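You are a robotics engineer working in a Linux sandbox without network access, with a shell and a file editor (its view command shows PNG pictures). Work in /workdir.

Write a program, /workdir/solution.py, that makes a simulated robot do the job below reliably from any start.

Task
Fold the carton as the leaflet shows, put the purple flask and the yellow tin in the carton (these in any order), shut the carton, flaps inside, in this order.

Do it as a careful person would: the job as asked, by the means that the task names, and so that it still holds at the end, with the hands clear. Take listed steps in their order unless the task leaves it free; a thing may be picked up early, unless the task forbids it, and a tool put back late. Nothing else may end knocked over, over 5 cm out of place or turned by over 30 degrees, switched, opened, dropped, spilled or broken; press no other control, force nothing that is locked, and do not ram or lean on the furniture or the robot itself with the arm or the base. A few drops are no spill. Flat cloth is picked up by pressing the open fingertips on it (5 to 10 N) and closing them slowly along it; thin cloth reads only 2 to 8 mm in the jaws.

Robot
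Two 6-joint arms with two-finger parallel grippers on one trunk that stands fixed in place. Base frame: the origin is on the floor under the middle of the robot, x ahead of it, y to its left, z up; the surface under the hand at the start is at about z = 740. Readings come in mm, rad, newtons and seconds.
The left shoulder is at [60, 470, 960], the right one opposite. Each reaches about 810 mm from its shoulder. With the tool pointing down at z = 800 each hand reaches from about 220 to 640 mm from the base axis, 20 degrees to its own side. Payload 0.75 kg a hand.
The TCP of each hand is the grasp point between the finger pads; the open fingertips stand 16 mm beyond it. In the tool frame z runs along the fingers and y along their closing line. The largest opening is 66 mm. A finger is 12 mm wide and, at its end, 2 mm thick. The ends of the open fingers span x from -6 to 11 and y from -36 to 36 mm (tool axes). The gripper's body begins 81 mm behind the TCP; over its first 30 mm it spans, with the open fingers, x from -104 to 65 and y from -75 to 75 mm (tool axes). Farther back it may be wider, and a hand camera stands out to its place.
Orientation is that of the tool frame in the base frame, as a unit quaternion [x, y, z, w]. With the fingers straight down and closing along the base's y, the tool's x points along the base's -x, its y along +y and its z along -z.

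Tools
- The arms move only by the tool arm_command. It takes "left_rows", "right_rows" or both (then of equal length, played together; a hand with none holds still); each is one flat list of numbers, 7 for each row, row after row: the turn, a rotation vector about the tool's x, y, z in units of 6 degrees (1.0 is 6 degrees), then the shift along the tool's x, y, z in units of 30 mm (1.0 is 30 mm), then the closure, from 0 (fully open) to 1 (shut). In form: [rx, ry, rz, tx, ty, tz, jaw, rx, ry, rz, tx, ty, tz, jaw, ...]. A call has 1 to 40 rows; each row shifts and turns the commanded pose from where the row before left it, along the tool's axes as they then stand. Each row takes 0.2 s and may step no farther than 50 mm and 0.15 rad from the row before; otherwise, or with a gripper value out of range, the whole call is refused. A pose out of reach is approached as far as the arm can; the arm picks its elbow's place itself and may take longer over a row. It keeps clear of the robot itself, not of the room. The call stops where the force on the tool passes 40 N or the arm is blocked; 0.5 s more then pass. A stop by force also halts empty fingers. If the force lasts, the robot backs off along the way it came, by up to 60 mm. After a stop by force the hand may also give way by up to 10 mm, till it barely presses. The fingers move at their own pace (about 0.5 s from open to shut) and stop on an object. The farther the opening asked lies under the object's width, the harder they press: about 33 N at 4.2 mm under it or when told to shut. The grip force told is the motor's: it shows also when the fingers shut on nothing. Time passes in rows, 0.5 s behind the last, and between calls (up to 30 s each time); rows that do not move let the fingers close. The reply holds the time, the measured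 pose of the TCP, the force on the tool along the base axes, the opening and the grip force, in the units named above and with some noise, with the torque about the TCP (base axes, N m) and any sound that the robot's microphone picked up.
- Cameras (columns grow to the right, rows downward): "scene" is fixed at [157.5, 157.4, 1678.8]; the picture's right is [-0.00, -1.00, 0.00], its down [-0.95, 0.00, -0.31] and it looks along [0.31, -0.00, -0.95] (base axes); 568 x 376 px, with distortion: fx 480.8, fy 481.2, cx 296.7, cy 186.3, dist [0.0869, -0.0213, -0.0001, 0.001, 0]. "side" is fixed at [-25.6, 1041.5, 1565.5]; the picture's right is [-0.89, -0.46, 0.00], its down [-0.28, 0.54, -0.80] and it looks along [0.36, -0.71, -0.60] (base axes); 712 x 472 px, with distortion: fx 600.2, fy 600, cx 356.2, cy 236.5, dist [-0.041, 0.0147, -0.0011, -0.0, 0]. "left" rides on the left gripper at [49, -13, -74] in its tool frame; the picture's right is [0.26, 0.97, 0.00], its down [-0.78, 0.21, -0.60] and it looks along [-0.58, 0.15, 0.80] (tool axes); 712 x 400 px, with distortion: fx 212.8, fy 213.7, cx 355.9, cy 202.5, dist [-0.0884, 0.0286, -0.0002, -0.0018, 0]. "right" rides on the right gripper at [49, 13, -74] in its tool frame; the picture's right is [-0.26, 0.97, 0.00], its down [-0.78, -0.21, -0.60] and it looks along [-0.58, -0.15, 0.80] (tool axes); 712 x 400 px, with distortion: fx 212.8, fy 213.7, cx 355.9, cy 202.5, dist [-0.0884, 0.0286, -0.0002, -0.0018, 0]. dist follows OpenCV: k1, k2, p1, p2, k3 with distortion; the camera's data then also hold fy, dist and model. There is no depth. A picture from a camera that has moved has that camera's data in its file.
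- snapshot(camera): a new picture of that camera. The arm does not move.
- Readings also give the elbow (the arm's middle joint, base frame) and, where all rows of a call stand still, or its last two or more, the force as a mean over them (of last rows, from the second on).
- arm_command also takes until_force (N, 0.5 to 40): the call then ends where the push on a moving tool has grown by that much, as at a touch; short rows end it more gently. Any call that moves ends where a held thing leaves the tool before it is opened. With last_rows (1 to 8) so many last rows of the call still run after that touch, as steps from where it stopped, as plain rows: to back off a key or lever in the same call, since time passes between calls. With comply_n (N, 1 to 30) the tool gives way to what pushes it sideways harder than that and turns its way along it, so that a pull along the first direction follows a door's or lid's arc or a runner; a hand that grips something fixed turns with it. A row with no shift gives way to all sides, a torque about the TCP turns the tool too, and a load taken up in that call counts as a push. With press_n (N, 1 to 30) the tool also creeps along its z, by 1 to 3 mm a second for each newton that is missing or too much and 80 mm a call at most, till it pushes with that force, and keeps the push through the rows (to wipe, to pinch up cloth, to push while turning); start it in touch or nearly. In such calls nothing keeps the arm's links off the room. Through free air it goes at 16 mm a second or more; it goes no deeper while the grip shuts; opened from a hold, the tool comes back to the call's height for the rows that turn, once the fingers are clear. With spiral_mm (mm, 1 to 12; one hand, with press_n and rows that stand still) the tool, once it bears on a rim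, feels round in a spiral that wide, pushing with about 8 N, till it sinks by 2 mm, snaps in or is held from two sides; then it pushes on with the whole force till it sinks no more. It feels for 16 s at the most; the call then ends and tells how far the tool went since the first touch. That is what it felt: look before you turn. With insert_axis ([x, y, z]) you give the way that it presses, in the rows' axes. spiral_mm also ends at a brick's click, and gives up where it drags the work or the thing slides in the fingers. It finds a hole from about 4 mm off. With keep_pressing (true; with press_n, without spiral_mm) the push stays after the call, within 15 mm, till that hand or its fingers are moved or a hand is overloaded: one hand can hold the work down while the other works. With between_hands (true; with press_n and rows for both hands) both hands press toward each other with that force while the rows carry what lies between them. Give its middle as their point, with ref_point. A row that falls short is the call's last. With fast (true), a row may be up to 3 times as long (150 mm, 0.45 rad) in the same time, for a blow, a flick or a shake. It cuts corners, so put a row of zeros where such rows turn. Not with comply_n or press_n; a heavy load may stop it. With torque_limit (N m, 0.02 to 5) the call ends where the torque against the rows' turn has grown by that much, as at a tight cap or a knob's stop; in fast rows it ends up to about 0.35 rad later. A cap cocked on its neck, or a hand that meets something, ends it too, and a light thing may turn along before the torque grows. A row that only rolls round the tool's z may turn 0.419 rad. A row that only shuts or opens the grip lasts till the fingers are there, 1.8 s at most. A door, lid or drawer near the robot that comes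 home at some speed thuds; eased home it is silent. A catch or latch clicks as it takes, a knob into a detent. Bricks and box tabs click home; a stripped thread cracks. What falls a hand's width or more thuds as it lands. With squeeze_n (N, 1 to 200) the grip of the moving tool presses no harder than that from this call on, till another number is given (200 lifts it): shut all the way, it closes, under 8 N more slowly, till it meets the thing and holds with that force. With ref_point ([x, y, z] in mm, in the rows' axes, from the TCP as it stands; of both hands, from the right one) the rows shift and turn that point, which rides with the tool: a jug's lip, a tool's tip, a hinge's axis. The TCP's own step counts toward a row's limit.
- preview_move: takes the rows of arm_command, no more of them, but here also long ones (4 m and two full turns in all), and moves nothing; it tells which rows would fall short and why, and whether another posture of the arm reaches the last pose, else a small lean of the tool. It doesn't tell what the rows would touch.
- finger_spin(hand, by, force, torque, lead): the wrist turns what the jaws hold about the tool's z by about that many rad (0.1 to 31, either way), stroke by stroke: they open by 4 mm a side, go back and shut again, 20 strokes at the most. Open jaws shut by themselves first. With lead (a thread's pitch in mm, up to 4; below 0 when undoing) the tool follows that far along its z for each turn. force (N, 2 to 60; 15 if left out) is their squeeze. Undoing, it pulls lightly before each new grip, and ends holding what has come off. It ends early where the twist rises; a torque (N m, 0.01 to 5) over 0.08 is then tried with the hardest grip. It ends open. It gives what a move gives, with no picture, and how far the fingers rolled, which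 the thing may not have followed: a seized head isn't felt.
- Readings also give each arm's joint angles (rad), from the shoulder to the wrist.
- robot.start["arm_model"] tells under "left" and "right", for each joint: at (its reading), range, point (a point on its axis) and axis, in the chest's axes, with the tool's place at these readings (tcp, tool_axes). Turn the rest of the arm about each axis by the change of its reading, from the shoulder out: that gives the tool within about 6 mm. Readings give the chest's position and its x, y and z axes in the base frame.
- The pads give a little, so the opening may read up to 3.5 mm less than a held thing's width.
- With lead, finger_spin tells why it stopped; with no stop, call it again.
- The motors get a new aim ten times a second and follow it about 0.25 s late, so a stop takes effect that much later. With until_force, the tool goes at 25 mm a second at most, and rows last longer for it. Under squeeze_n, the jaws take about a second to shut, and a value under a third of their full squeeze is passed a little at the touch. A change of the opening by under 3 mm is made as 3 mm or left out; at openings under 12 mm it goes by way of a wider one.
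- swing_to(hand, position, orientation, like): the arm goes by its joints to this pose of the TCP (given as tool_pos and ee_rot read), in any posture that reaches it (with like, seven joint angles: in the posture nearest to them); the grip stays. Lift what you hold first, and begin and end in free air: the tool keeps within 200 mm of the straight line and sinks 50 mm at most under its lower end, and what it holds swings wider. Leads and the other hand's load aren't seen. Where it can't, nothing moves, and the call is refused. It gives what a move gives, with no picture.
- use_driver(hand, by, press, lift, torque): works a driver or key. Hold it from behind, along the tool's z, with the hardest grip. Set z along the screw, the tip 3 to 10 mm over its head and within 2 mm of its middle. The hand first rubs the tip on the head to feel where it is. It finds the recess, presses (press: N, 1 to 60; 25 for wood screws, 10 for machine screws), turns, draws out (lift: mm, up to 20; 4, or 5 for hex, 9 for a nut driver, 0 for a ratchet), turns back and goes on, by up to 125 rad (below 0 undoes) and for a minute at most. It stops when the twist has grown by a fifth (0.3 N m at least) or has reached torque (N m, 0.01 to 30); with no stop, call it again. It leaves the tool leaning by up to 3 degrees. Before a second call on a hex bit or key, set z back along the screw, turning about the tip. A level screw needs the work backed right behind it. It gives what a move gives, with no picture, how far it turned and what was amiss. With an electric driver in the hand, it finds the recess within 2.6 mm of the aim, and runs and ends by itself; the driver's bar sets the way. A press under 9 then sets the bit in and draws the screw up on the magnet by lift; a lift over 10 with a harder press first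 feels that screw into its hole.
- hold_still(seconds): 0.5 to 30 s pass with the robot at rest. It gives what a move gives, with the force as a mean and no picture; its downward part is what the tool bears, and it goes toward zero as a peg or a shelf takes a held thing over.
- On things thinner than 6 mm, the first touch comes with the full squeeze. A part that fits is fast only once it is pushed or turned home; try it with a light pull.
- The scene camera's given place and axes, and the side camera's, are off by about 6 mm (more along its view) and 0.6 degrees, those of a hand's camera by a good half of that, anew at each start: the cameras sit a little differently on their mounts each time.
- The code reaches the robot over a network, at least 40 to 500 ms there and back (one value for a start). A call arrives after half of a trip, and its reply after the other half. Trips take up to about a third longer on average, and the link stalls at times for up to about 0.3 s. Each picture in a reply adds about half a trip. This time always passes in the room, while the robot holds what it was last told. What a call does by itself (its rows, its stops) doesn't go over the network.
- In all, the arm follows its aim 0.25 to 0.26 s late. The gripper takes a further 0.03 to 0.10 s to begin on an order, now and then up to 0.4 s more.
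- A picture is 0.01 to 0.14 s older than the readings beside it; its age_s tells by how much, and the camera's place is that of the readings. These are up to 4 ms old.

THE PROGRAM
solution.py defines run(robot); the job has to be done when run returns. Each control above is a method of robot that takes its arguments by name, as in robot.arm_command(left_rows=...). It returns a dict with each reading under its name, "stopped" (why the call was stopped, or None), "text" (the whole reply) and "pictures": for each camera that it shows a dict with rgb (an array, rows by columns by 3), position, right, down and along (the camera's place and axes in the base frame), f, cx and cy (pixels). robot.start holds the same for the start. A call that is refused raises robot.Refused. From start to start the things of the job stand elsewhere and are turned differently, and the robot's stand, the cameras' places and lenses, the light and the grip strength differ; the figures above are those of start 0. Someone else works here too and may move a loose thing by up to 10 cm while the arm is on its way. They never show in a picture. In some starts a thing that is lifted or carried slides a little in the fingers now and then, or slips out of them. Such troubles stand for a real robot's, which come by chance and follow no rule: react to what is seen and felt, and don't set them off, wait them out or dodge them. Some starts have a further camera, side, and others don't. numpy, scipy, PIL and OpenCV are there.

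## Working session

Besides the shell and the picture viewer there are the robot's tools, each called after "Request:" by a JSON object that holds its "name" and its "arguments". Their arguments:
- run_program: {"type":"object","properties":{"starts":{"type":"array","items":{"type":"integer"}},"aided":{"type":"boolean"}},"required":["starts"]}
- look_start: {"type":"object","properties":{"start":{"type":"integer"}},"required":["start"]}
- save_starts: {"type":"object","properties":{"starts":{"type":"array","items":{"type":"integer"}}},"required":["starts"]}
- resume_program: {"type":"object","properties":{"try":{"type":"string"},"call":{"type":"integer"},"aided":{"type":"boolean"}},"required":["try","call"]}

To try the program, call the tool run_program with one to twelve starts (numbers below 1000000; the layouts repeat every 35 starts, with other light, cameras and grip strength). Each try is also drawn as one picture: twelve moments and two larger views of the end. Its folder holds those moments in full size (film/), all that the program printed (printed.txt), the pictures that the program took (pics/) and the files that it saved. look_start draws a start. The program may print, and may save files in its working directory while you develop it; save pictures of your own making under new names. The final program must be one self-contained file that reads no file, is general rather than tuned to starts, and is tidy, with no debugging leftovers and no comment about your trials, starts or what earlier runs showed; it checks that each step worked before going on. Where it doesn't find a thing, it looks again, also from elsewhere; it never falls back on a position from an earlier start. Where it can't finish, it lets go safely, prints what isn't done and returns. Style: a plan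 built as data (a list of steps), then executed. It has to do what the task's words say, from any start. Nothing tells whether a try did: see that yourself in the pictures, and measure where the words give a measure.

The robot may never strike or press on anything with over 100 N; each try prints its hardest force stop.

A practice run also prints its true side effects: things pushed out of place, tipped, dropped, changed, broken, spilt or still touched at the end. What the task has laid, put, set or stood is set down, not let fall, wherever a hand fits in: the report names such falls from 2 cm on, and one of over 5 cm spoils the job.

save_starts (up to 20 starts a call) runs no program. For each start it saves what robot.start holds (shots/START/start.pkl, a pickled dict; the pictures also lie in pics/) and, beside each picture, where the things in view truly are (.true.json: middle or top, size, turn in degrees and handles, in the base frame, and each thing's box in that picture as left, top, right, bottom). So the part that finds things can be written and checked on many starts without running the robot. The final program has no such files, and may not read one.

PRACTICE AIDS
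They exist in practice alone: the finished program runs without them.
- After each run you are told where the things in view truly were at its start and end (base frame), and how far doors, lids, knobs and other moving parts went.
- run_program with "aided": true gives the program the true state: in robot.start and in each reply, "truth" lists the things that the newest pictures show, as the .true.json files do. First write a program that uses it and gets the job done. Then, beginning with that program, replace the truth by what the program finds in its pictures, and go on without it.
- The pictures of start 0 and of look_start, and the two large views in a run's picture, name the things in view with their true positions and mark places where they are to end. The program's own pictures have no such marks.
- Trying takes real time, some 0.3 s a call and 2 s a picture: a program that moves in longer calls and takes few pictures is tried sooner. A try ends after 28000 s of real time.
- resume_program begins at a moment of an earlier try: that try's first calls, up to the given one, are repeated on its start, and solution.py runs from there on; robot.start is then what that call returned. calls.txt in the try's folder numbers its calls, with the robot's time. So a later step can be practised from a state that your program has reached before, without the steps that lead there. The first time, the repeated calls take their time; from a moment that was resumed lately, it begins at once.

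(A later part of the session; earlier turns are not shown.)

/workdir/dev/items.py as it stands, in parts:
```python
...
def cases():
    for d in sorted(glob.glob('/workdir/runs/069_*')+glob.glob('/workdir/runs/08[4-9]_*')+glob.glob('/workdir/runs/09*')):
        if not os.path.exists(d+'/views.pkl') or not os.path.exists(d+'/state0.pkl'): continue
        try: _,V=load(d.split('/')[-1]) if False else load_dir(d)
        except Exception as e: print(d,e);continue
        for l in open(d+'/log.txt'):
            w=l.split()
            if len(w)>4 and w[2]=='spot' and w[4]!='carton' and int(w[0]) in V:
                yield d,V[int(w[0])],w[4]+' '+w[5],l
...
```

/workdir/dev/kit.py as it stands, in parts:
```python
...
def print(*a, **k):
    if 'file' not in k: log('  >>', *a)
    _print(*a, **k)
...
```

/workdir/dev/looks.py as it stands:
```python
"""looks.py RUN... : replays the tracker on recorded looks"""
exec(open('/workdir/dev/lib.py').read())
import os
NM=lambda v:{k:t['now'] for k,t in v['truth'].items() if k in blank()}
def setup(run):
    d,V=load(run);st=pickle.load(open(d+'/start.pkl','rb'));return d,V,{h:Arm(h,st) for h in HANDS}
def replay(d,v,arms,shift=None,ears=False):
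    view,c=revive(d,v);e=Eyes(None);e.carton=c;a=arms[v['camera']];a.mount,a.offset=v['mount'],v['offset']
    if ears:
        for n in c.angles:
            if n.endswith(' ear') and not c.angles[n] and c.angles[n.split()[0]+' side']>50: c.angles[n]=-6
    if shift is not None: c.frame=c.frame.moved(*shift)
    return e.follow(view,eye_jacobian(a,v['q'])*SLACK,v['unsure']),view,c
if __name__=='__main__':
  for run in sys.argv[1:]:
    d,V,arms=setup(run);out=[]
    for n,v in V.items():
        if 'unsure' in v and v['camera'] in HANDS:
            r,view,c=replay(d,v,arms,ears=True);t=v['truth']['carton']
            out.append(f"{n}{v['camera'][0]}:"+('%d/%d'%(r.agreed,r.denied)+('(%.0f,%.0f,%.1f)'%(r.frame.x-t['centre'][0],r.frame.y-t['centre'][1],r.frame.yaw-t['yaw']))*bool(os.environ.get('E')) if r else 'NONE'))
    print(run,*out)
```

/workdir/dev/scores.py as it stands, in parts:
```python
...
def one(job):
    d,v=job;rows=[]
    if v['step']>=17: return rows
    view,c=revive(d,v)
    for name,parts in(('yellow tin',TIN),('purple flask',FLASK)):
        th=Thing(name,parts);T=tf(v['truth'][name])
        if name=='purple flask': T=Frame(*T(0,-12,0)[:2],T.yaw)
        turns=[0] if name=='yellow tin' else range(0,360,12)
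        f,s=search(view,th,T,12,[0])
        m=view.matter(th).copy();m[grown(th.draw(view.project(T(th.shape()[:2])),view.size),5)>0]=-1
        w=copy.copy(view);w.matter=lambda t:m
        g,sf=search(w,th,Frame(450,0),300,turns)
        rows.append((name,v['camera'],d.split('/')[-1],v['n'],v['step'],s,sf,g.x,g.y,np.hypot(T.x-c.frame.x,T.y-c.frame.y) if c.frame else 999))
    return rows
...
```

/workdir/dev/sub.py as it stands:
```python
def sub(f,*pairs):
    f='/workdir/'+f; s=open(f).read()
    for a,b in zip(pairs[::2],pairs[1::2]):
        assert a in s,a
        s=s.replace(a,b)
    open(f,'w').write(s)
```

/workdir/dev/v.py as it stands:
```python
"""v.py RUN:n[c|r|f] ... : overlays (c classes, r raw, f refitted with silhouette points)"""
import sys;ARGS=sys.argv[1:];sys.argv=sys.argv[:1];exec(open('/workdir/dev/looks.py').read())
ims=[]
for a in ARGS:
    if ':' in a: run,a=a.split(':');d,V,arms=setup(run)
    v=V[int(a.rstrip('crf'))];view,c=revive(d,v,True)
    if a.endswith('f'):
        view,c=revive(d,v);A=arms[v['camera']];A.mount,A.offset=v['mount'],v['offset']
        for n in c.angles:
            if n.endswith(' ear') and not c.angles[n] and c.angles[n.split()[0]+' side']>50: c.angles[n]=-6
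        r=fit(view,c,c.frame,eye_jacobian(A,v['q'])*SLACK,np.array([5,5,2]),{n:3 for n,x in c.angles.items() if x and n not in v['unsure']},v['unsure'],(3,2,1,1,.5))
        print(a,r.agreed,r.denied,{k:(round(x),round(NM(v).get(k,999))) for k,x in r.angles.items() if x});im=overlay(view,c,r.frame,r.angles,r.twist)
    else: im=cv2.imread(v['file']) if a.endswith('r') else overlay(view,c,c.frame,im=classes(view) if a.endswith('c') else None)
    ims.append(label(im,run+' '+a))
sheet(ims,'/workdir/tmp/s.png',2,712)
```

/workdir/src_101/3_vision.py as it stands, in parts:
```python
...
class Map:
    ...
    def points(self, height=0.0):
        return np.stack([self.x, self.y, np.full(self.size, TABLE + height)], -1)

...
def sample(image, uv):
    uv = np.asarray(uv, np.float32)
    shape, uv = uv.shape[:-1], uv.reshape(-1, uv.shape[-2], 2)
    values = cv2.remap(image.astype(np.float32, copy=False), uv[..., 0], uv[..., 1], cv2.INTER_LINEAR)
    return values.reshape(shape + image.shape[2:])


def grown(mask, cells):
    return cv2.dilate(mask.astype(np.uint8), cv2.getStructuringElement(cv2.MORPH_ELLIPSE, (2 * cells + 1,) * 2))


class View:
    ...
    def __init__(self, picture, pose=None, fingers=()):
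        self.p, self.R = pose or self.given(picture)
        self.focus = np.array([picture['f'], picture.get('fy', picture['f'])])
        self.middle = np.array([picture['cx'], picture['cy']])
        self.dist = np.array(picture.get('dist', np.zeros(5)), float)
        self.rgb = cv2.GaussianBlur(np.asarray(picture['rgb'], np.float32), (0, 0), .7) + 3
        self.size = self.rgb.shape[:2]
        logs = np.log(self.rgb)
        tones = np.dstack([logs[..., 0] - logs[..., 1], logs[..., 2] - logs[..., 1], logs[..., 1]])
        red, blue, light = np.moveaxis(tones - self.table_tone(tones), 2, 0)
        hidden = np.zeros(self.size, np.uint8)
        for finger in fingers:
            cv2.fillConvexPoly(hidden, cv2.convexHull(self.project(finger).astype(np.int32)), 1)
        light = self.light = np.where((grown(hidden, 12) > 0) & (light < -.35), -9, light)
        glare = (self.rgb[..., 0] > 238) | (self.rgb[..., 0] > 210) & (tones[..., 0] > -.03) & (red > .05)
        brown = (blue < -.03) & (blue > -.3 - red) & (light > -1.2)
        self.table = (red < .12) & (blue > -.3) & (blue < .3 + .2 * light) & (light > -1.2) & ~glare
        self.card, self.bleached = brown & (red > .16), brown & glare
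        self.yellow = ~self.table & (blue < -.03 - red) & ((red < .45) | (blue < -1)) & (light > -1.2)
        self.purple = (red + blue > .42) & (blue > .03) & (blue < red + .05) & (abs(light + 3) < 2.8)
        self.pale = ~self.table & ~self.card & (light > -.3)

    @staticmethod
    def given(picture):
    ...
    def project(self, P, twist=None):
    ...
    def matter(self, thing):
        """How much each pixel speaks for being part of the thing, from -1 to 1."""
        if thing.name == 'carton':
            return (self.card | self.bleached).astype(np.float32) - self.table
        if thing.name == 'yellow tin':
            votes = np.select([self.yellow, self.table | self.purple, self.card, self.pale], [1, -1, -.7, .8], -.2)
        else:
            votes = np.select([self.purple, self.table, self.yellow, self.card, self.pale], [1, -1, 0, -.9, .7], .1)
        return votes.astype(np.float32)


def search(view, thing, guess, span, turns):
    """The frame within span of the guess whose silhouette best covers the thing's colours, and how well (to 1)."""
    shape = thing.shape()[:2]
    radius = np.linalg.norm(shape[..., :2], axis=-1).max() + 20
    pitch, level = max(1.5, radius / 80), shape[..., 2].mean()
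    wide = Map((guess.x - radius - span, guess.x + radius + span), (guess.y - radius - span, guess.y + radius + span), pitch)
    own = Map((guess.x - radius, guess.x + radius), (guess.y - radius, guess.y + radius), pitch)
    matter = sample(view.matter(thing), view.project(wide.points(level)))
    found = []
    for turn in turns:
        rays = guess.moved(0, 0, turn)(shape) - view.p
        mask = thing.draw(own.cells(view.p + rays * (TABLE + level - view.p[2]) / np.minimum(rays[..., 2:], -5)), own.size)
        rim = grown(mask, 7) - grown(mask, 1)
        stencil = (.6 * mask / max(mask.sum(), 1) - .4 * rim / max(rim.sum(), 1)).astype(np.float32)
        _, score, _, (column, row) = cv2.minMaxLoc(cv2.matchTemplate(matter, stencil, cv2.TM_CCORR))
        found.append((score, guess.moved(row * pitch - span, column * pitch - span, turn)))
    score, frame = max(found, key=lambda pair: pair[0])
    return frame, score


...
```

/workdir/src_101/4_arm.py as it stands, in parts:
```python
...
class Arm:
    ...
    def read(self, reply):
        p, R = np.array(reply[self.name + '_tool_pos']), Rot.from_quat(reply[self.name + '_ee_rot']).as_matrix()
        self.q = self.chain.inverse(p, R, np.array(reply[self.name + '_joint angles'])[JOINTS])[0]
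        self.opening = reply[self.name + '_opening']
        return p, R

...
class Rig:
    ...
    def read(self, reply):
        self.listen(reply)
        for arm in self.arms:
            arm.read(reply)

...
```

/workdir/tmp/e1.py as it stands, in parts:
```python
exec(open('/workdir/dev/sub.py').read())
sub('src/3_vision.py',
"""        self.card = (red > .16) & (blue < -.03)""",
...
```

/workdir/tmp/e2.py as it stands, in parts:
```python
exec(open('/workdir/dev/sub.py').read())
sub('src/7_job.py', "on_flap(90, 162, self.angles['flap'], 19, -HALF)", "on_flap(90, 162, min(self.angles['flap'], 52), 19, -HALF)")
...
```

```bash
cd /workdir; sed -i "s#+glob.glob('/workdir/runs/09\*')):#+glob.glob('/workdir/runs/09*')+glob.glob('/workdir/runs/1*')):#" dev/items.py; time python3 dev/items.py > tmp/items_before.txt; python3 - <<'E'
exec(open('/workdir/dev/sub.py').read())
sub('src/3_vision.py',
"""        self.pale = ~self.table & ~self.card & (light > -.3)
""","""        self.pale = ~self.table & ~self.card & (light > -.3)
        self.shiny = ~self.table & (red < .25) & (light > .2)
""",
"""            votes = np.select([self.yellow, self.table | self.purple, self.card, self.pale], [1, -1, -.7, .8], -.2)
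""","""            votes = np.select([self.yellow, self.table | self.purple, self.pale | self.shiny, self.card], [1, -1, .8, -.7], -.2)
""",
"""        return votes.astype(np.float32)
""","""        return votes.astype(np.float32)

    def hue(self, thing):
        \"\"\"Where the thing's own colour shows (1), as against white or glare (0) and a colour that it cannot have (-1).\"\"\"
        return {'carton': np.ones(self.size), 'yellow tin': 1.0 * self.yellow - self.purple, 'purple flask': self.purple}[thing.name]
""",
"""    matter = sample(view.matter(thing), view.project(wide.points(level)))
""","""    matter, hue = (sample(layer(thing), view.project(wide.points(level))) for layer in (view.matter, view.hue))
""",
"""        rim = grown(mask, 7) - grown(mask, 1)
        stencil = (.6 * mask / max(mask.sum(), 1) - .4 * rim / max(rim.sum(), 1)).astype(np.float32)
        _, score, _, (column, row) = cv2.minMaxLoc(cv2.matchTemplate(matter, stencil, cv2.TM_CCORR))
""","""        body, rim = (np.float32(area / max(area.sum(), 1)) for area in (mask, grown(mask, 7) - grown(mask, 1)))
        doubt = np.clip(.2 - 2 * cv2.matchTemplate(hue, body, cv2.TM_CCORR), 0, .4)
        _, score, _, (column, row) = cv2.minMaxLoc(cv2.matchTemplate(matter, .6 * body - .4 * rim, cv2.TM_CCORR) - doubt)
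""")
E
sed -i 's/w.matter=lambda t:m/w.matter=lambda t:m/' dev/scores.py
python3 dev/scores.py; time python3 dev/items.py > tmp/items_after.txt; wc -l tmp/items_*; head -30 tmp/items_after.txt; tail -8 tmp/items_before.txt; tail -8 tmp/items_after.txt
```

```text
yellow tin scene 121 true [-0.37  0.52  0.78  0.91] false [0.29 0.29 0.3  0.37]
    084_start19 401 16 -0.37 0.25 at 658 -50, from carton 43
    084_start19 371 16 -0.36 0.25 at 658 -50, from carton 35
    084_start3 326 15 0.42 0.30 at 615 135, from carton 38
    090_start52 342 16 0.43 0.29 at 638 282, from carton 34
    090_start40 335 16 0.50 0.29 at 663 200, from carton 42
    090_start42 314 16 0.52 0.30 at 634 174, from carton 33
    090_start40 349 16 0.52 0.29 at 663 198, from carton 46
    069_start6 4 0 0.53 0.26 at 588 -122, from carton 999
yellow tin side 33 true [-0.43 -0.21  0.    0.87] false [0.25 0.32 0.46 0.6 ]
    101_start75 61 2 -0.43 0.14 at 612 -231, from carton 284
    090_start54 53 1 -0.17 0.34 at 664 160, from carton 212
    090_start38 54 1 -0.24 0.20 at 502 -300, from carton 197
purple flask scene 121 true [-0.07  0.58  0.63  0.67] false [0.29 0.3  0.3  0.31]
    084_start19 401 16 -0.07 0.28 at 471 -216, from carton 45
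    084_start19 371 16 -0.07 0.28 at 471 -216, from carton 40
    069_start6 4 0 0.33 0.29 at 444 -243, from carton 999
    069_start1 58 2 0.54 0.28 at 680 150, from carton 351
    087_start1 340 16 0.56 0.27 at 680 152, from carton 345
    084_start3 65 2 0.58 0.29 at 612 129, from carton 269
    087_start1 60 2 0.56 0.27 at 680 152, from carton 349
    084_start3 326 15 0.58 0.28 at 612 129, from carton 274
purple flask side 33 true [-0.17 -0.07  0.19  0.59] false [0.27 0.3  0.33 0.4 ]
    090_start38 54 1 -0.17 0.40 at 369 14, from carton 254
    090_start49 53 1 -0.17 0.31 at 700 -54, from carton 230
    101_start75 53 1 -0.01 0.24 at 616 93, from carton 228
  93 tmp/items_after.txt
  97 tmp/items_before.txt
 190 total
494
0.12 196 101_start75 61 side yellow tin -0
0.51 7 101_start75 63 left yellow tin 0
0.54 7 069_start1 58 scene purple flask -4
0.56 7 087_start1 60 scene purple flask -1
0.59 6 069_start8 321 scene purple flask 3
0.59 5 084_start3 59 scene purple flask -3
0.59 5 069_start5 55 right yellow tin 0
0.60 9 101_start71 61 scene purple flask 0
0.61 2 084_start7 425 right purple flask -1
0.61 6 101_start75 213 left yellow tin 0
0.61 8 087_start5 349 right purple flask 3
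0.61 10 069_start5 296 right purple flask -2
0.62 6 087_start4 315 right purple flask -2
0.62 9 087_start5 357 right purple flask -2
0.62 16 101_start53 60 scene purple flask 1
0.62 10 101_start53 4 scene purple flask 1
0.62 10 090_start53 4 scene purple flask 1
0.63 28 069_start6 4 scene purple flask -7
0.63 28 087_start6 4 scene purple flask -7
0.64 12 069_start14 4 scene purple flask -2
0.64 12 084_start14 4 scene purple flask -2
0.64 12 087_start14 4 scene purple flask -2
0.64 15 090_start53 60 scene purple flask -1
0.65 10 090_start40 337 right purple flask -3
0.65 16 101_start87 4 scene purple flask 0
0.65 17 084_start18 59 scene purple flask 0
0.65 10 084_start18 314 right purple flask -5
0.66 10 069_start7 4 scene purple flask 0
0.66 10 084_start7 4 scene purple flask 0
0.98 11 084_start13 61 right yellow tin 0
scene yellow tin 98 [0.46 0.74 0.93]
scene purple flask 92 [0.54 0.63 0.67]
side yellow tin 2 [0.32 0.38 0.58]
left yellow tin 25 [0.39 0.78 0.88]
left purple flask 48 [0.63 0.65 0.68]
right yellow tin 135 [0.59 0.81 0.86]
right purple flask 94 [0.61 0.63 0.65]
0.98 11 084_start13 61 right yellow tin 0
scene yellow tin 98 [0.85 0.88 0.93]
scene purple flask 92 [0.54 0.63 0.67]
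side yellow tin 2 [0.12 0.2  0.5 ]
left yellow tin 25 [0.51 0.84 0.88]
left purple flask 48 [0.63 0.65 0.68]
right yellow tin 135 [0.59 0.82 0.91]
right purple flask 94 [0.61 0.63 0.65]
real	0m49.520s
user	0m47.849s
sys	0m1.693s

real	1m13.981s
user	1m11.826s
sys	0m2.651s
```

```bash
cd /workdir; sed -i 's/key=lambda r:r\[5\]-r\[6\])\[:(8 if cam==.scene. else 3)\]/key=lambda r:r[5]-r[6] if cam=="scene" else -r[6])[:4]/' dev/scores.py; python3 dev/scores.py | sed -n '6,10p'; grep -n "spot" runs/101_start75/log.txt | grep -v carton | cut -c1-150; python3 dev/v.py 101_start75:60r 61r 63r 63c 213r 213c
```

```text
yellow tin side 33 true [-0.43 -0.21  0.    0.87] false [0.25 0.32 0.46 0.6 ]
    090_start51 54 1 0.87 0.60 at 189 -63, from carton 270
    087_start6 53 1 0.94 0.58 at 692 177, from carton 210
    087_start13 54 1 0.93 0.38 at 574 -165, from carton 221
    090_start54 53 1 -0.17 0.34 at 664 160, from carton 212
5:4 8s   spot scene yellow tin (485.5 -192.5 0.0) err(11.5 -1.5 -0.0)
6:4 8s   spot scene purple flask (548.5 65.5 -20.0) err(9.8 -0.3 1.0)
13:54 114s   spot scene yellow tin (478.0 -195.5 0.0) err(4.0 -4.5 -0.0)
14:54 114s   spot scene purple flask (544.0 59.5 -22.0) err(5.3 -6.3 -1.0)
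16:56 124s   spot right yellow tin (477.0 -195.0 0.0) err(3.0 -4.0 -0.0)
21:60 139s   spot scene yellow tin NOT SEEN
22:60 139s   spot scene purple flask (544.0 59.5 -22.0) err(5.3 -6.3 -1.0)
23:61 139s   spot side yellow tin NOT SEEN
24:63 145s   spot left yellow tin NOT SEEN
25:65 154s   spot right yellow tin (539.5 -200.0 0.0) err(3.5 -6.0 -0.0)
172:210 712s   spot scene yellow tin NOT SEEN
173:210 712s   spot scene purple flask (544.0 59.5 -22.0) err(5.3 -6.3 -1.0)
174:211 712s   spot side yellow tin NOT SEEN
175:213 718s   spot left yellow tin NOT SEEN
176:215 726s   spot right yellow tin (541.0 -200.0 0.0) err(5.0 -6.0 -0.0)
281:318 1084s   spot scene yellow tin (539.5 -198.5 0.0) err(3.5 -4.5 -0.0)
285:322 1097s   spot right yellow tin (538.5 -198.0 0.0) err(2.5 -4.0 -0.0)
290:327 1121s   spot right yellow tin (322.8 4.1 -0.4) err(3.8 0.1 -0.0)
294:329 1126s   spot scene purple flask (544.0 59.5 -22.0) err(5.3 -6.3 -1.0)
298:333 1140s   spot left purple flask (544.5 58.5 -17.0) err(5.8 -7.3 4.0)
303:338 1162s   spot right purple flask (386.2 -24.4 -13.4) err(7.3 1.5 -3.4)
```

View /workdir/tmp/s.png

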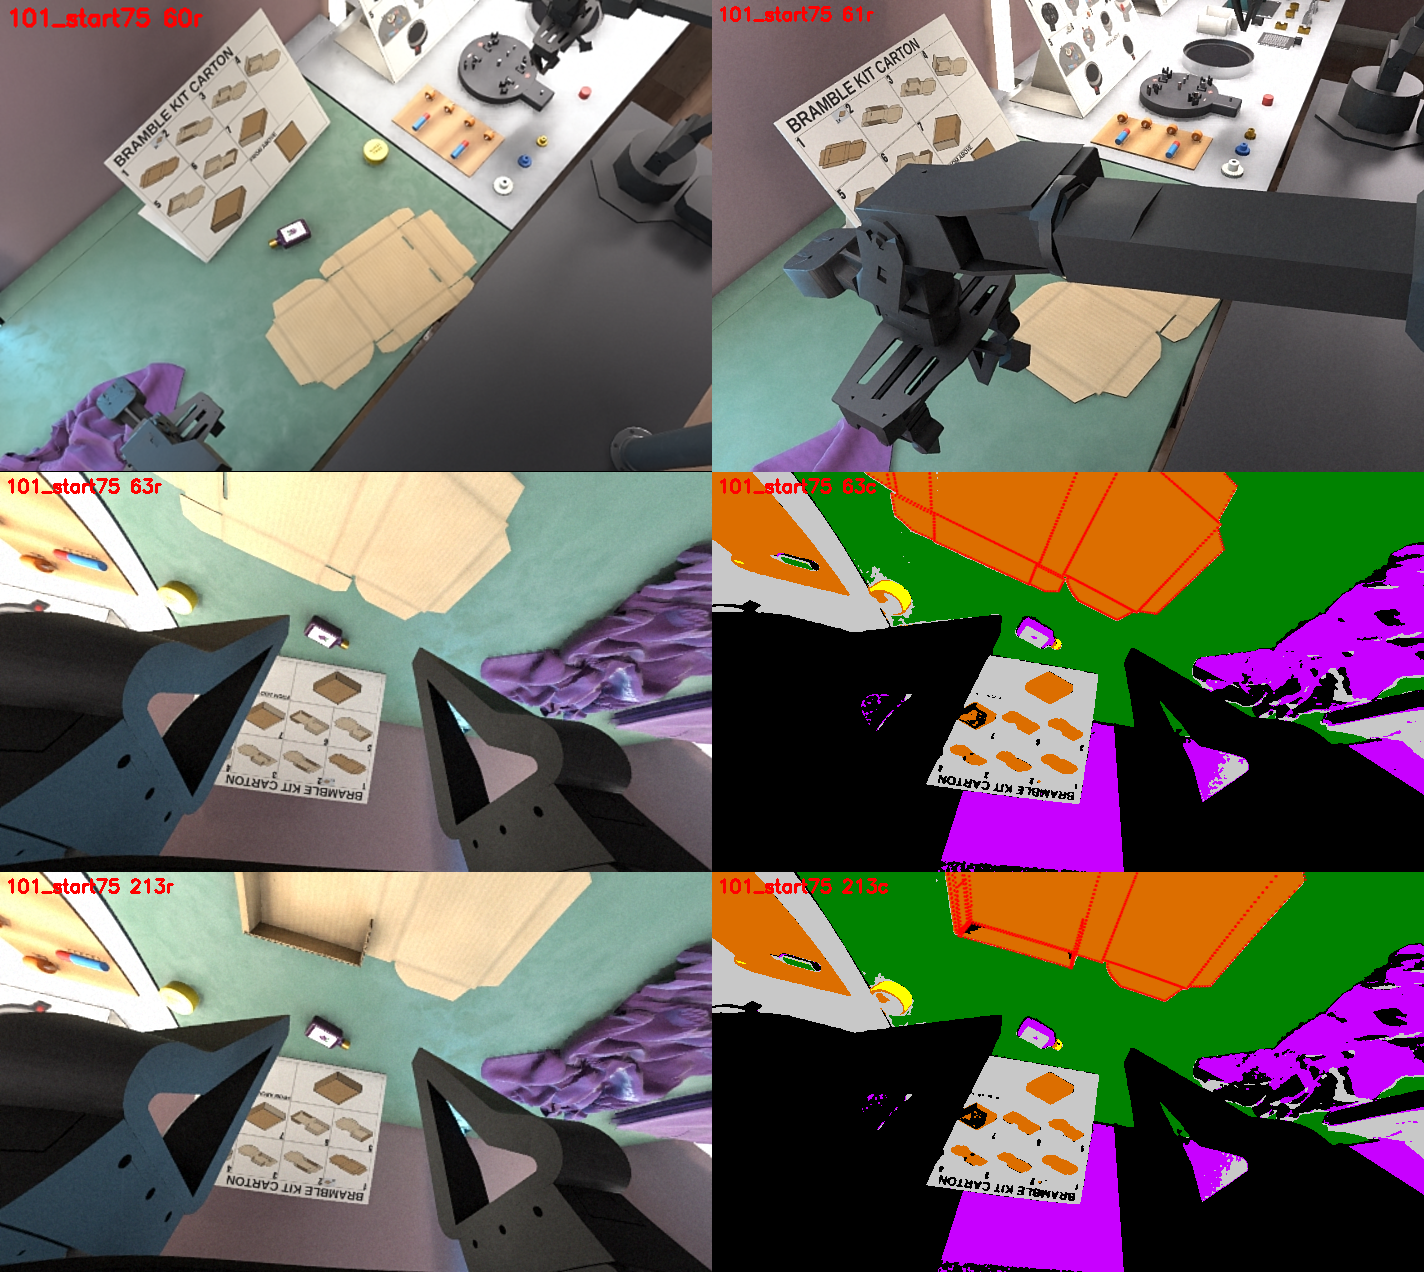

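```bash
cd /workdir; awk '/STEP 16/,/STEP 17/' runs/101_start71/log.txt | cut -c1-230 | head -60; cat runs/101_start71/printed.txt; grep -h -B3 -A3 "slipped\|not in the fingers" runs/101_start{38,76}/log.txt runs/09*/log.txt runs/08[4-9]*/log.txt | cut -c1-220 | head -90
```

```text
333 1070s STEP 16 put the purple flask in the carton
334 1070s   look scene (368.8 -27.8 2.0) err(1.8 4.2 1.0) 399/0 tw(0.0 0.0 0.0)
334 1070s   spot scene carton (368.8 -27.8 2.0) err(1.8 4.2 1.0)
334 1070s   spot scene purple flask (536.5 281.5 -180.0) err(-4.5 7.5 0.0)
335 1075s   r(-3 6 139) e(-3 6 4) F(3 0 -5) o66.0/66   
336 1075s   look right (370.1 -25.7 2.2) err(3.1 6.3 1.2) 151/1 tw(-0.2 -0.2 0.5)
337 1083s   l(179 321 84) e(-0 -2 -0) F(-1 1 1) o66.0/66   
338 1083s   spot left purple flask (538.5 279.0 179.0) err(-2.5 5.0 -1.0)
339 1088s   l(183 296 13) e(3 -2 -0) F(-3 2 2) o41.4/0  pflask=544,261,753,180,0 
340 1094s   l(33 4 28) e(3 -2 12) F(1 -2 -8) o41.1/0  carton=268,-40,741,-8,0 pflask=400,-34,753,179,0 ytin=325,-21,756,-163,0 back=17 lid=-2 
342 1106s   r(0 4 134) e(0 4 -1) F(-0 -2 -0) o66.0/66  carton=266,-39,741,-7,0 pflask=397,-35,753,179,0 ytin=322,-19,756,-162,0 fside=91 top=81 
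343 1106s   look right (370.1 -25.7 2.2) err(104.1 13.3 9.2) None
343 1106s   >> Trouble with "put the purple flask in the carton": the right camera does not show the carton
346 1109s   r(1 5 134) e(-0 1 0) F(0 0 -0) o66.0/66   
348 1113s   look scene (268.4 -37.9 -5.9) err(2.4 1.1 1.1) 259/0 tw(0.0 0.0 0.0)
348 1113s   spot scene carton (268.4 -37.9 -5.9) err(2.4 1.1 1.1)
349 1113s   look scene (268.1 -37.7 -5.8) err(2.1 1.3 1.2) 252/0 tw(0.0 0.0 0.0)
349 1113s   spot scene carton (268.1 -37.7 -5.8) err(2.1 1.3 1.2)
349 1113s   spot scene purple flask (398.5 -17.0 -178.0) err(1.3 6.0 3.0)
350 1118s   r(0 3 137) e(0 3 2) F(1 1 -4) o66.0/66   
351 1118s   look right (269.2 -35.4 -5.8) err(3.2 3.6 1.2) 134/4 tw(0.0 0.4 1.6)
352 1126s   l(117 41 86) e(-0 -2 -0) F(-1 2 1) o66.0/66   
353 1126s   spot left purple flask (397.5 -18.0 -176.0) err(0.3 5.0 5.0)
354 1131s   l(128 28 14) e(2 -3 1) F(-2 3 1) o0.0/0  pflask=413,-120,753,179,0 
354 1131s   >> Trouble with "put the purple flask in the carton": the purple flask is not in the fingers
357 1134s   l(129 27 16) e(0 -0 2) F(1 -1 -2) o9.9/10   
359 1140s   look scene (268.1 -37.8 -5.7) err(2.1 1.2 1.3) 261/0 tw(0.0 0.0 0.0)
359 1140s   spot scene carton (268.1 -37.8 -5.7) err(2.1 1.2 1.3)
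360 1140s   look scene (267.7 -37.6 -5.9) err(1.7 1.4 1.1) 253/0 tw(0.0 0.0 0.0)
360 1140s   spot scene carton (267.7 -37.6 -5.9) err(1.7 1.4 1.1)
360 1140s   spot scene purple flask (416.5 -104.0 -179.0) err(3.3 4.0 2.0)
361 1145s   r(-2 -1 136) e(-2 -1 1) F(1 -0 1) o66.0/66   
362 1145s   look right (268.8 -36.5 -5.9) err(2.8 2.5 1.1) 173/0 tw(-0.0 0.4 1.3)
364 1155s   r(156 -67 87) e(-0 0 1) F(0 -0 -1) o66.0/66   
365 1155s   spot right purple flask (415.5 -102.0 -180.0) err(2.3 6.0 1.0)
366 1160s   r(153 -49 14) e(-0 2 1) F(-0 -1 0) o41.1/0   
367 1165s   r(34 16 41) e(4 10 26) F(3 7 -26) o41.1/0  pflask=301,-41,781,179,2 
369 1176s   r(1 3 136) e(1 3 1) F(-0 -1 -2) o65.7/66  pflask=284,-64,768,163,29 ytin=320,-23,756,-163,0 
370 1176s   look right (269.7 -34.9 -5.8) err(3.7 4.1 1.2) 140/2 tw(0.0 0.5 1.6)
370 1176s   spot right purple flask (292.2 -40.9 169.2) err(4.7 11.6 6.2)
371 1180s STEP 17 shut the carton, flaps inside
Trouble with "put the purple flask in the carton": the right camera does not show the carton
Trouble with "put the purple flask in the carton": the purple flask is not in the fingers
Trouble with "shut the carton, flaps inside": the flap has caught on the front wall
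Trouble with "shut the carton, flaps inside": the flap has caught on the front wall
Trouble with "shut the carton, flaps inside": the flap has caught on the front wall
ok to 18
END carton=261,-106,741,-3,0 pflask=267,-119,756,-165,0 ytin=307,-81,756,-161,0 ffear=90 nbear=93 back=87 fside=89 nwing=92 lid=93 front=89 top=81 inner=97 nside=89 fbear=91 fwing=99 flap=86 nfear=90
330 1101s   r(170 -86 89) e(2 1 3) F(1 1 -3) o65.6/66   
331 1101s   spot right yellow tin (538.5 -94.5 0.0) err(3.5 -1.5 -0.0)
332 1106s   r(176 -65 16) e(3 3 3) F(1 1 -5) o0.0/0  ytin=501,-1,753,102,0 
332 1106s   >> Trouble with "put the yellow tin in the carton": the yellow tin is not in the fingers
335 1110s   r(176 -64 18) e(0 1 2) F(2 1 -3) o10.4/10   
337 1116s   look scene (364.4 -32.6 0.1) err(2.4 -8.6 -0.9) 618/0 tw(0.0 0.0 0.0)
337 1116s   spot scene carton (364.4 -32.6 0.1) err(2.4 -8.6 -0.9)
```

```bash
cd /workdir; awk '/STEP 16/,/STEP 17/' runs/101_start76/log.txt | cut -c1-260 | head -30; grep -l "left the tool" runs/*/log.txt | xargs grep -H -A2 "left the tool" | grep -i "flask\|tin" | cut -c1-260 | head -20; ls runs/101_start76 runs | tail -50 | tr '\n' ' '; tail -30 runs/101_start76/calls.txt | cut -c1-150 | head -5
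```

```text
328 1027s STEP 16 put the purple flask in the carton
329 1027s   look scene (358.6 -28.4 0.6) err(-3.4 -3.4 -0.4) 505/0 tw(0.0 0.0 0.0)
329 1027s   spot scene carton (358.6 -28.4 0.6) err(-3.4 -3.4 -0.4)
329 1027s   spot scene purple flask (547.0 -137.0 -158.0) err(-2.9 -3.3 2.0)
330 1032s   r(4 5 138) e(4 5 3) F(-1 -0 -5) o65.9/66   
331 1032s   look right (360.4 -24.0 1.0) err(-1.6 1.0 -0.0) 156/2 tw(0.3 -0.3 1.5)
332 1040s   r(191 -137 86) e(3 2 2) F(1 1 -4) o65.9/66   
333 1040s   spot right purple flask (547.5 -129.0 -160.0) err(-2.4 4.7 0.0)
334 1044s   r(189 -104 15) e(3 4 2) F(-0 -1 -3) o42.4/0  pflask=560,-145,753,-165,0 
335 1047s    ! arm_command stopped in row 8 (right hand): the held thing left the tool; the commanded pose is now the measured one
335 1047s   r(159 -83 57) e(129 -89 41) F(50 107 -124) o0.0/0  pflask=552,-137,753,-178,0 
337 1049s   >> Trouble with "put the purple flask in the carton": a move was cut short: stopped in row 8 (right hand): the held thing left the tool; the commanded pose is now the measured one
340 1052s   r(159 -83 58) e(0 0 0) F(-1 -0 0) o10.1/10   
342 1057s   look scene (358.6 -28.4 0.6) err(-3.4 -3.4 -0.4) 549/0 tw(0.0 0.0 0.0)
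342 1057s   spot scene carton (358.6 -28.4 0.6) err(-3.4 -3.4 -0.4)
343 1057s   look scene (358.5 -28.4 0.6) err(-3.5 -3.4 -0.4) 548/0 tw(0.0 0.0 0.0)
343 1057s   spot scene carton (358.5 -28.4 0.6) err(-3.5 -3.4 -0.4)
343 1057s   spot scene purple flask (547.0 -128.0 -178.0) err(-4.6 -3.0 0.0)
344 1062s   r(-2 -2 138) e(-2 -2 3) F(1 0 0) o65.9/66   
345 1062s   look right (360.3 -24.9 1.1) err(-1.7 0.1 0.1) 180/3 tw(0.2 -0.2 1.5)
346 1070s   r(184 -122 85) e(-1 0 -1) F(-0 -1 1) o65.9/66   
347 1070s   spot right purple flask (549.0 -123.0 -179.0) err(-2.6 2.0 -1.0)
348 1079s   r(187 -100 13) e(0 1 0) F(-5 -4 5) o41.2/0   
349 1084s   r(26 6 14) e(-4 -0 -1) F(-0 -2 2) o41.2/0  pflask=390,-33,756,-178,1 ytin=336,3,756,174,0 
351 1094s   r(-2 4 137) e(-2 4 2) F(1 -2 -1) o65.7/66  ytin=331,5,756,172,0 
352 1094s   look right (361.0 -22.6 1.1) err(-2.0 2.4 0.1) 154/0 tw(0.2 -0.2 1.4)
352 1094s   spot right purple flask (389.5 -16.6 176.1) err(-1.1 4.5 -5.9)
353 1099s STEP 17 shut the carton, flaps inside
runs/069_start10/log.txt-366 1164s   l(-1 78 29) e(-1 2 -3) F(1 -2 0) o0.0/0 r(-1 -51 40) e(-1 -1 -1) F(1 1 -8) o23.6/24  carton=361,-36,741,-2,0 pflask=384,-45,756,178,0 ytin=314,-5,756,-80,0 lid=93 back=87 flap=86 
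runs/069_start5/log.txt-328 1096s   l(0 77 31) e(0 2 -1) F(0 -2 1) o0.0/0 r(-1 -51 41) e(-1 -1 0) F(0 1 -8) o23.6/24  carton=351,-26,741,-3,0 pflask=383,-18,756,-1,0 ytin=323,-1,756,78,0 top=84 back=87 lid=93 nbear=89 flap=86 
runs/087_start10/log.txt-371 1180s   l(-1 79 29) e(-1 3 -3) F(1 -3 -0) o0.0/0 r(-2 -51 40) e(-2 -1 -1) F(2 2 -10) o23.6/24  carton=363,-39,741,-1,0 pflask=388,-38,756,178,0 lid=90 flap=90 
runs/087_start2/log.txt-369 1243s   l(-0 78 27) e(-0 3 -5) F(0 -1 3) o0.0/0 r(-1 -51 38) e(-1 -1 -3) F(1 1 -7) o24.8/24  carton=356,-40,741,0,0 pflask=389,-34,756,0,0 ytin=326,-14,756,-43,0 fbear=90 lid=94 flap=86 
runs/087_start6/log.txt-352 1085s   l(1 78 27) e(1 3 -5) F(-1 -0 3) o0.0/0 r(-3 -50 40) e(-3 -0 -1) F(1 0 -7) o23.7/24  pflask=388,-47,756,-172,0 ytin=324,-2,756,154,0 top=84 lid=92 back=88 flap=86 
runs/087_start9/log.txt-340 1053s   r(161 -130 52) e(131 -120 36) F(27 91 -95) o0.0/0  pflask=545,-168,753,-10,0 
runs/087_start9/log.txt:342 1055s   >> Trouble with "put the purple flask in the carton": a move was cut short: stopped in row 8 (right hand): the held thing left the tool; the commanded pose is now the measured one
runs/087_start9/log.txt-376 1157s   l(0 78 29) e(0 3 -3) F(0 -2 1) o0.0/0 r(-2 -51 41) e(-2 -1 1) F(2 3 -11) o23.7/24  carton=368,-35,741,0,0 pflask=399,-37,756,-1,0 flap=86 lid=93 
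runs/088_start5/log.txt-438 1394s   l(-1 78 30) e(-1 2 -2) F(1 -2 -0) o0.0/0 r(-1 -51 39) e(-1 -1 -2) F(-1 -1 -4) o23.9/24  carton=336,-55,741,-2,0 pflask=370,-55,756,4,0 inner=90 top=90 back=88 lid=93 flap=85 
runs/089_start5/log.txt-411 1301s   l(-1 78 30) e(-1 3 -2) F(2 -4 -0) o0.0/0 r(-1 -51 41) e(-1 -1 0) F(0 0 -7) o24.0/24  carton=338,-57,741,-4,0 pflask=371,-59,756,2,0 ytin=316,-29,756,76,0 inner=90 top=90 back=87 lid=93 flap=86 
runs/090_start40/log.txt-377 1208s   l(1 78 30) e(1 3 -2) F(1 -3 1) o0.0/0 r(-1 -51 40) e(-1 -1 -0) F(1 1 -8) o23.7/24  carton=344,-31,741,-1,0 pflask=376,-35,756,0,0 ytin=320,-6,756,79,0 lid=91 flap=89 
runs/090_start50/log.txt-348 1091s   l(1 79 29) e(1 3 -3) F(1 -4 0) o0.0/0 r(-2 -50 41) e(-2 -0 -0) F(2 2 -9) o25.0/24  carton=364,-33,741,2,0 pflask=395,-37,756,-180,0 ytin=333,-5,756,74,0 back=87 nbear=89 lid=93 flap=86 
runs/092_start53/log.txt-358 1116s   l(1 70 36) e(1 -5 4) F(-2 2 1) o0.0/0 r(1 -57 64) e(1 0 0) F(-0 3 -1) o32.7/31  carton=359,-22,741,2,0 pflask=390,-15,756,2,0 ytin=332,7,756,110,0 flap=123 
runs/095_start53/log.txt-358 1115s   l(2 74 33) e(2 -2 1) F(-2 2 3) o0.0/0 r(2 -57 66) e(2 0 2) F(0 6 -3) o29.3/31  carton=361,-21,741,2,0 pflask=391,-14,756,3,0 ytin=332,7,756,111,0 flap=109 lid=78 back=86 
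runs/101_start71/log.txt-430 1364s   l(2 74 29) e(2 1 -0) F(-1 -0 0) o15.3/10 r(4 -44 61) e(0 3 1) F(0 -1 -1) o48.3/50  carton=265,-94,741,-3,0 pflask=270,-107,756,-167,0 ytin=311,-71,756,-162,0 lid=62 flap=120 
runs/101_start71/log.txt-431 1372s    carton=264,-102,741,-3,0 pflask=269,-114,756,-167,0 ytin=310,-78,756,-162,0 
runs/101_start76/log.txt-335 1047s   r(159 -83 57) e(129 -89 41) F(50 107 -124) o0.0/0  pflask=552,-137,753,-178,0 
runs/101_start76/log.txt:337 1049s   >> Trouble with "put the purple flask in the carton": a move was cut short: stopped in row 8 (right hand): the held thing left the tool; the commanded pose is now the measured one
093_start53 094_start53 095_start53 096_start53 097_start53 098_start53 099_start53 100_start53 101_start35 101_start38 101_start49 101_start51 101_start53 101_start71 101_start75 101_start76 101_start79 101_start80 101_start81 101_start87  runs/101_start76: calls.txt film film.png log.txt pics printed.txt solution.py start.pkl state0.pkl state1.pkl state10.pkl state11.pkl state12.pkl state13.pkl state14.pkl state15.pkl state16.pkl state17.pkl state18.pkl state2.pkl state3.pkl state4.pkl state5.pkl state6.pkl state7.pkl state8.pkl state9.pkl views.pkl 347 1070.1 s snapshot
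348 1079.1 s arm_command
349 1084.3 s arm_command
350 1093.1 s arm_command
351 1094.5 s arm_command
```

```bash
cd /workdir; for d in runs/069_* runs/08[4-9]_* runs/09* runs/1*; do [ -f $d/state0.pkl ] && awk -v d=$d '/o(39|4[0-9]|5[0-4])\.[0-9]\/0 / && /STEPX/==0 {if (prev==NR-1) print d, $0; prev=NR}' $d/log.txt; done | sed 's/runs.//' | awk '{print $1,$2,$4,$5,$6,$7,$8,$9,$10,$11,$12,$13,$14,$15,$16}' > tmp/carries.txt; wc -l tmp/carries.txt; python3 - <<'E'
import re
for l in open('/workdir/tmp/carries.txt'):
    e=[int(x) for x in re.search(r'e\((.*?)\)',l)[1].split()]
    if abs(e[2])>3 or max(map(abs,e))>6 or 'carton' in l: print(l.strip()[:170])
E
```

```text
172 tmp/carries.txt
069_start11 328 l(29 1 20) e(-1 1 4) F(1 -2 -4) o41.4/0 pflask=384,-38,756,180,0
069_start12 276 r(-30 25 12) e(-3 -2 -4) F(-0 -2 3) o49.4/0 ytin=329,1,756,131,1
069_start5 298 r(130 4 11) e(3 -0 -2) F(-4 -3 1) o41.1/0 carton=352,-18,741,-1,0 pflask=483,-5,753,1,0
069_start5 306 r(30 0 15) e(0 0 -1) F(-1 -3 1) o41.2/0 carton=343,-16,741,-4,0 pflask=382,-9,756,-1,0 ytin=319,7,756,78,0
069_start8 300 r(-28 29 21) e(-1 2 5) F(2 2 -6) o51.0/0 ytin=336,5,756,99,0
069_start8 328 r(27 -1 15) e(-3 -1 -1) F(1 0 -1) o44.1/0 carton=374,-20,741,6,0 pflask=392,-17,756,-11,2 ytin=328,1,756,102,0
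069_start9 300 r(31 -1 17) e(1 -1 1) F(-1 -1 -2) o41.1/0 carton=365,-23,741,0,0 pflask=401,-14,756,0,0
084_start16 329 r(-30 30 19) e(-3 3 4) F(2 0 -4) o51.1/0 ytin=338,0,756,42,1
084_start19 347 l(29 -10 19) e(-1 -0 4) F(1 -2 -4) o41.1/0 carton=358,-29,741,1,0 pflask=393,-24,756,0,1 ytin=331,-5,756,-159,0
084_start3 332 r(29 -10 19) e(-1 0 3) F(-0 -1 -2) o41.4/0 carton=355,-25,741,-1,0 pflask=391,-28,756,2,0 ytin=329,-3,756,116,0
087_start19 329 l(32 -13 19) e(2 -3 3) F(2 -4 -8) o41.1/0 carton=350,-30,741,-2,0 pflask=393,-21,756,-1,0 ytin=328,-4,756,-161,0
087_start5 359 r(128 12 15) e(3 0 2) F(-2 -2 -1) o41.2/0 carton=348,-21,741,-1,0 pflask=480,-3,753,2,1
087_start5 367 r(28 -8 18) e(-2 2 2) F(1 -0 -4) o41.1/0 carton=336,-20,741,-5,0 pflask=376,-22,756,2,1 ytin=314,1,756,77,0
090_start35 343 r(-27 28 20) e(-0 1 4) F(1 2 -6) o51.3/0 ytin=333,0,756,48,1
090_start38 412 r(29 -11 17) e(-1 -1 1) F(2 2 -5) o41.2/0 carton=349,-26,741,-4,0 pflask=391,-31,756,0,1 ytin=324,-4,756,113,0
090_start40 347 r(132 0 15) e(3 -0 2) F(-3 -3 -1) o41.9/0 carton=351,-19,741,1,0 pflask=484,-5,753,5,1
090_start50 326 r(27 10 20) e(-3 4 4) F(2 -0 -5) o41.0/0 pflask=394,-30,756,180,1
101_start51 352 r(29 -9 18) e(-1 1 3) F(1 -0 -4) o42.1/0 carton=356,-25,741,-2,0 pflask=397,-27,756,5,0 ytin=332,1,756,39,0
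101_start71 340 l(33 4 28) e(3 -2 12) F(1 -2 -8) o41.1/0 carton=268,-40,741,-8,0 pflask=400,-34,753,179,0 ytin=325,-21,756,-163,0
101_start71 367 r(34 16 41) e(4 10 26) F(3 7 -26) o41.1/0 pflask=301,-41,781,179,2
101_start76 324 l(-28 27 21) e(-1 -0 5) F(3 -4 -8) o51.1/0 ytin=338,3,756,174,0
101_start87 358 l(30 7 21) e(-0 1 5) F(-0 0 -3) o41.0/0 pflask=395,-27,759,179,0
```

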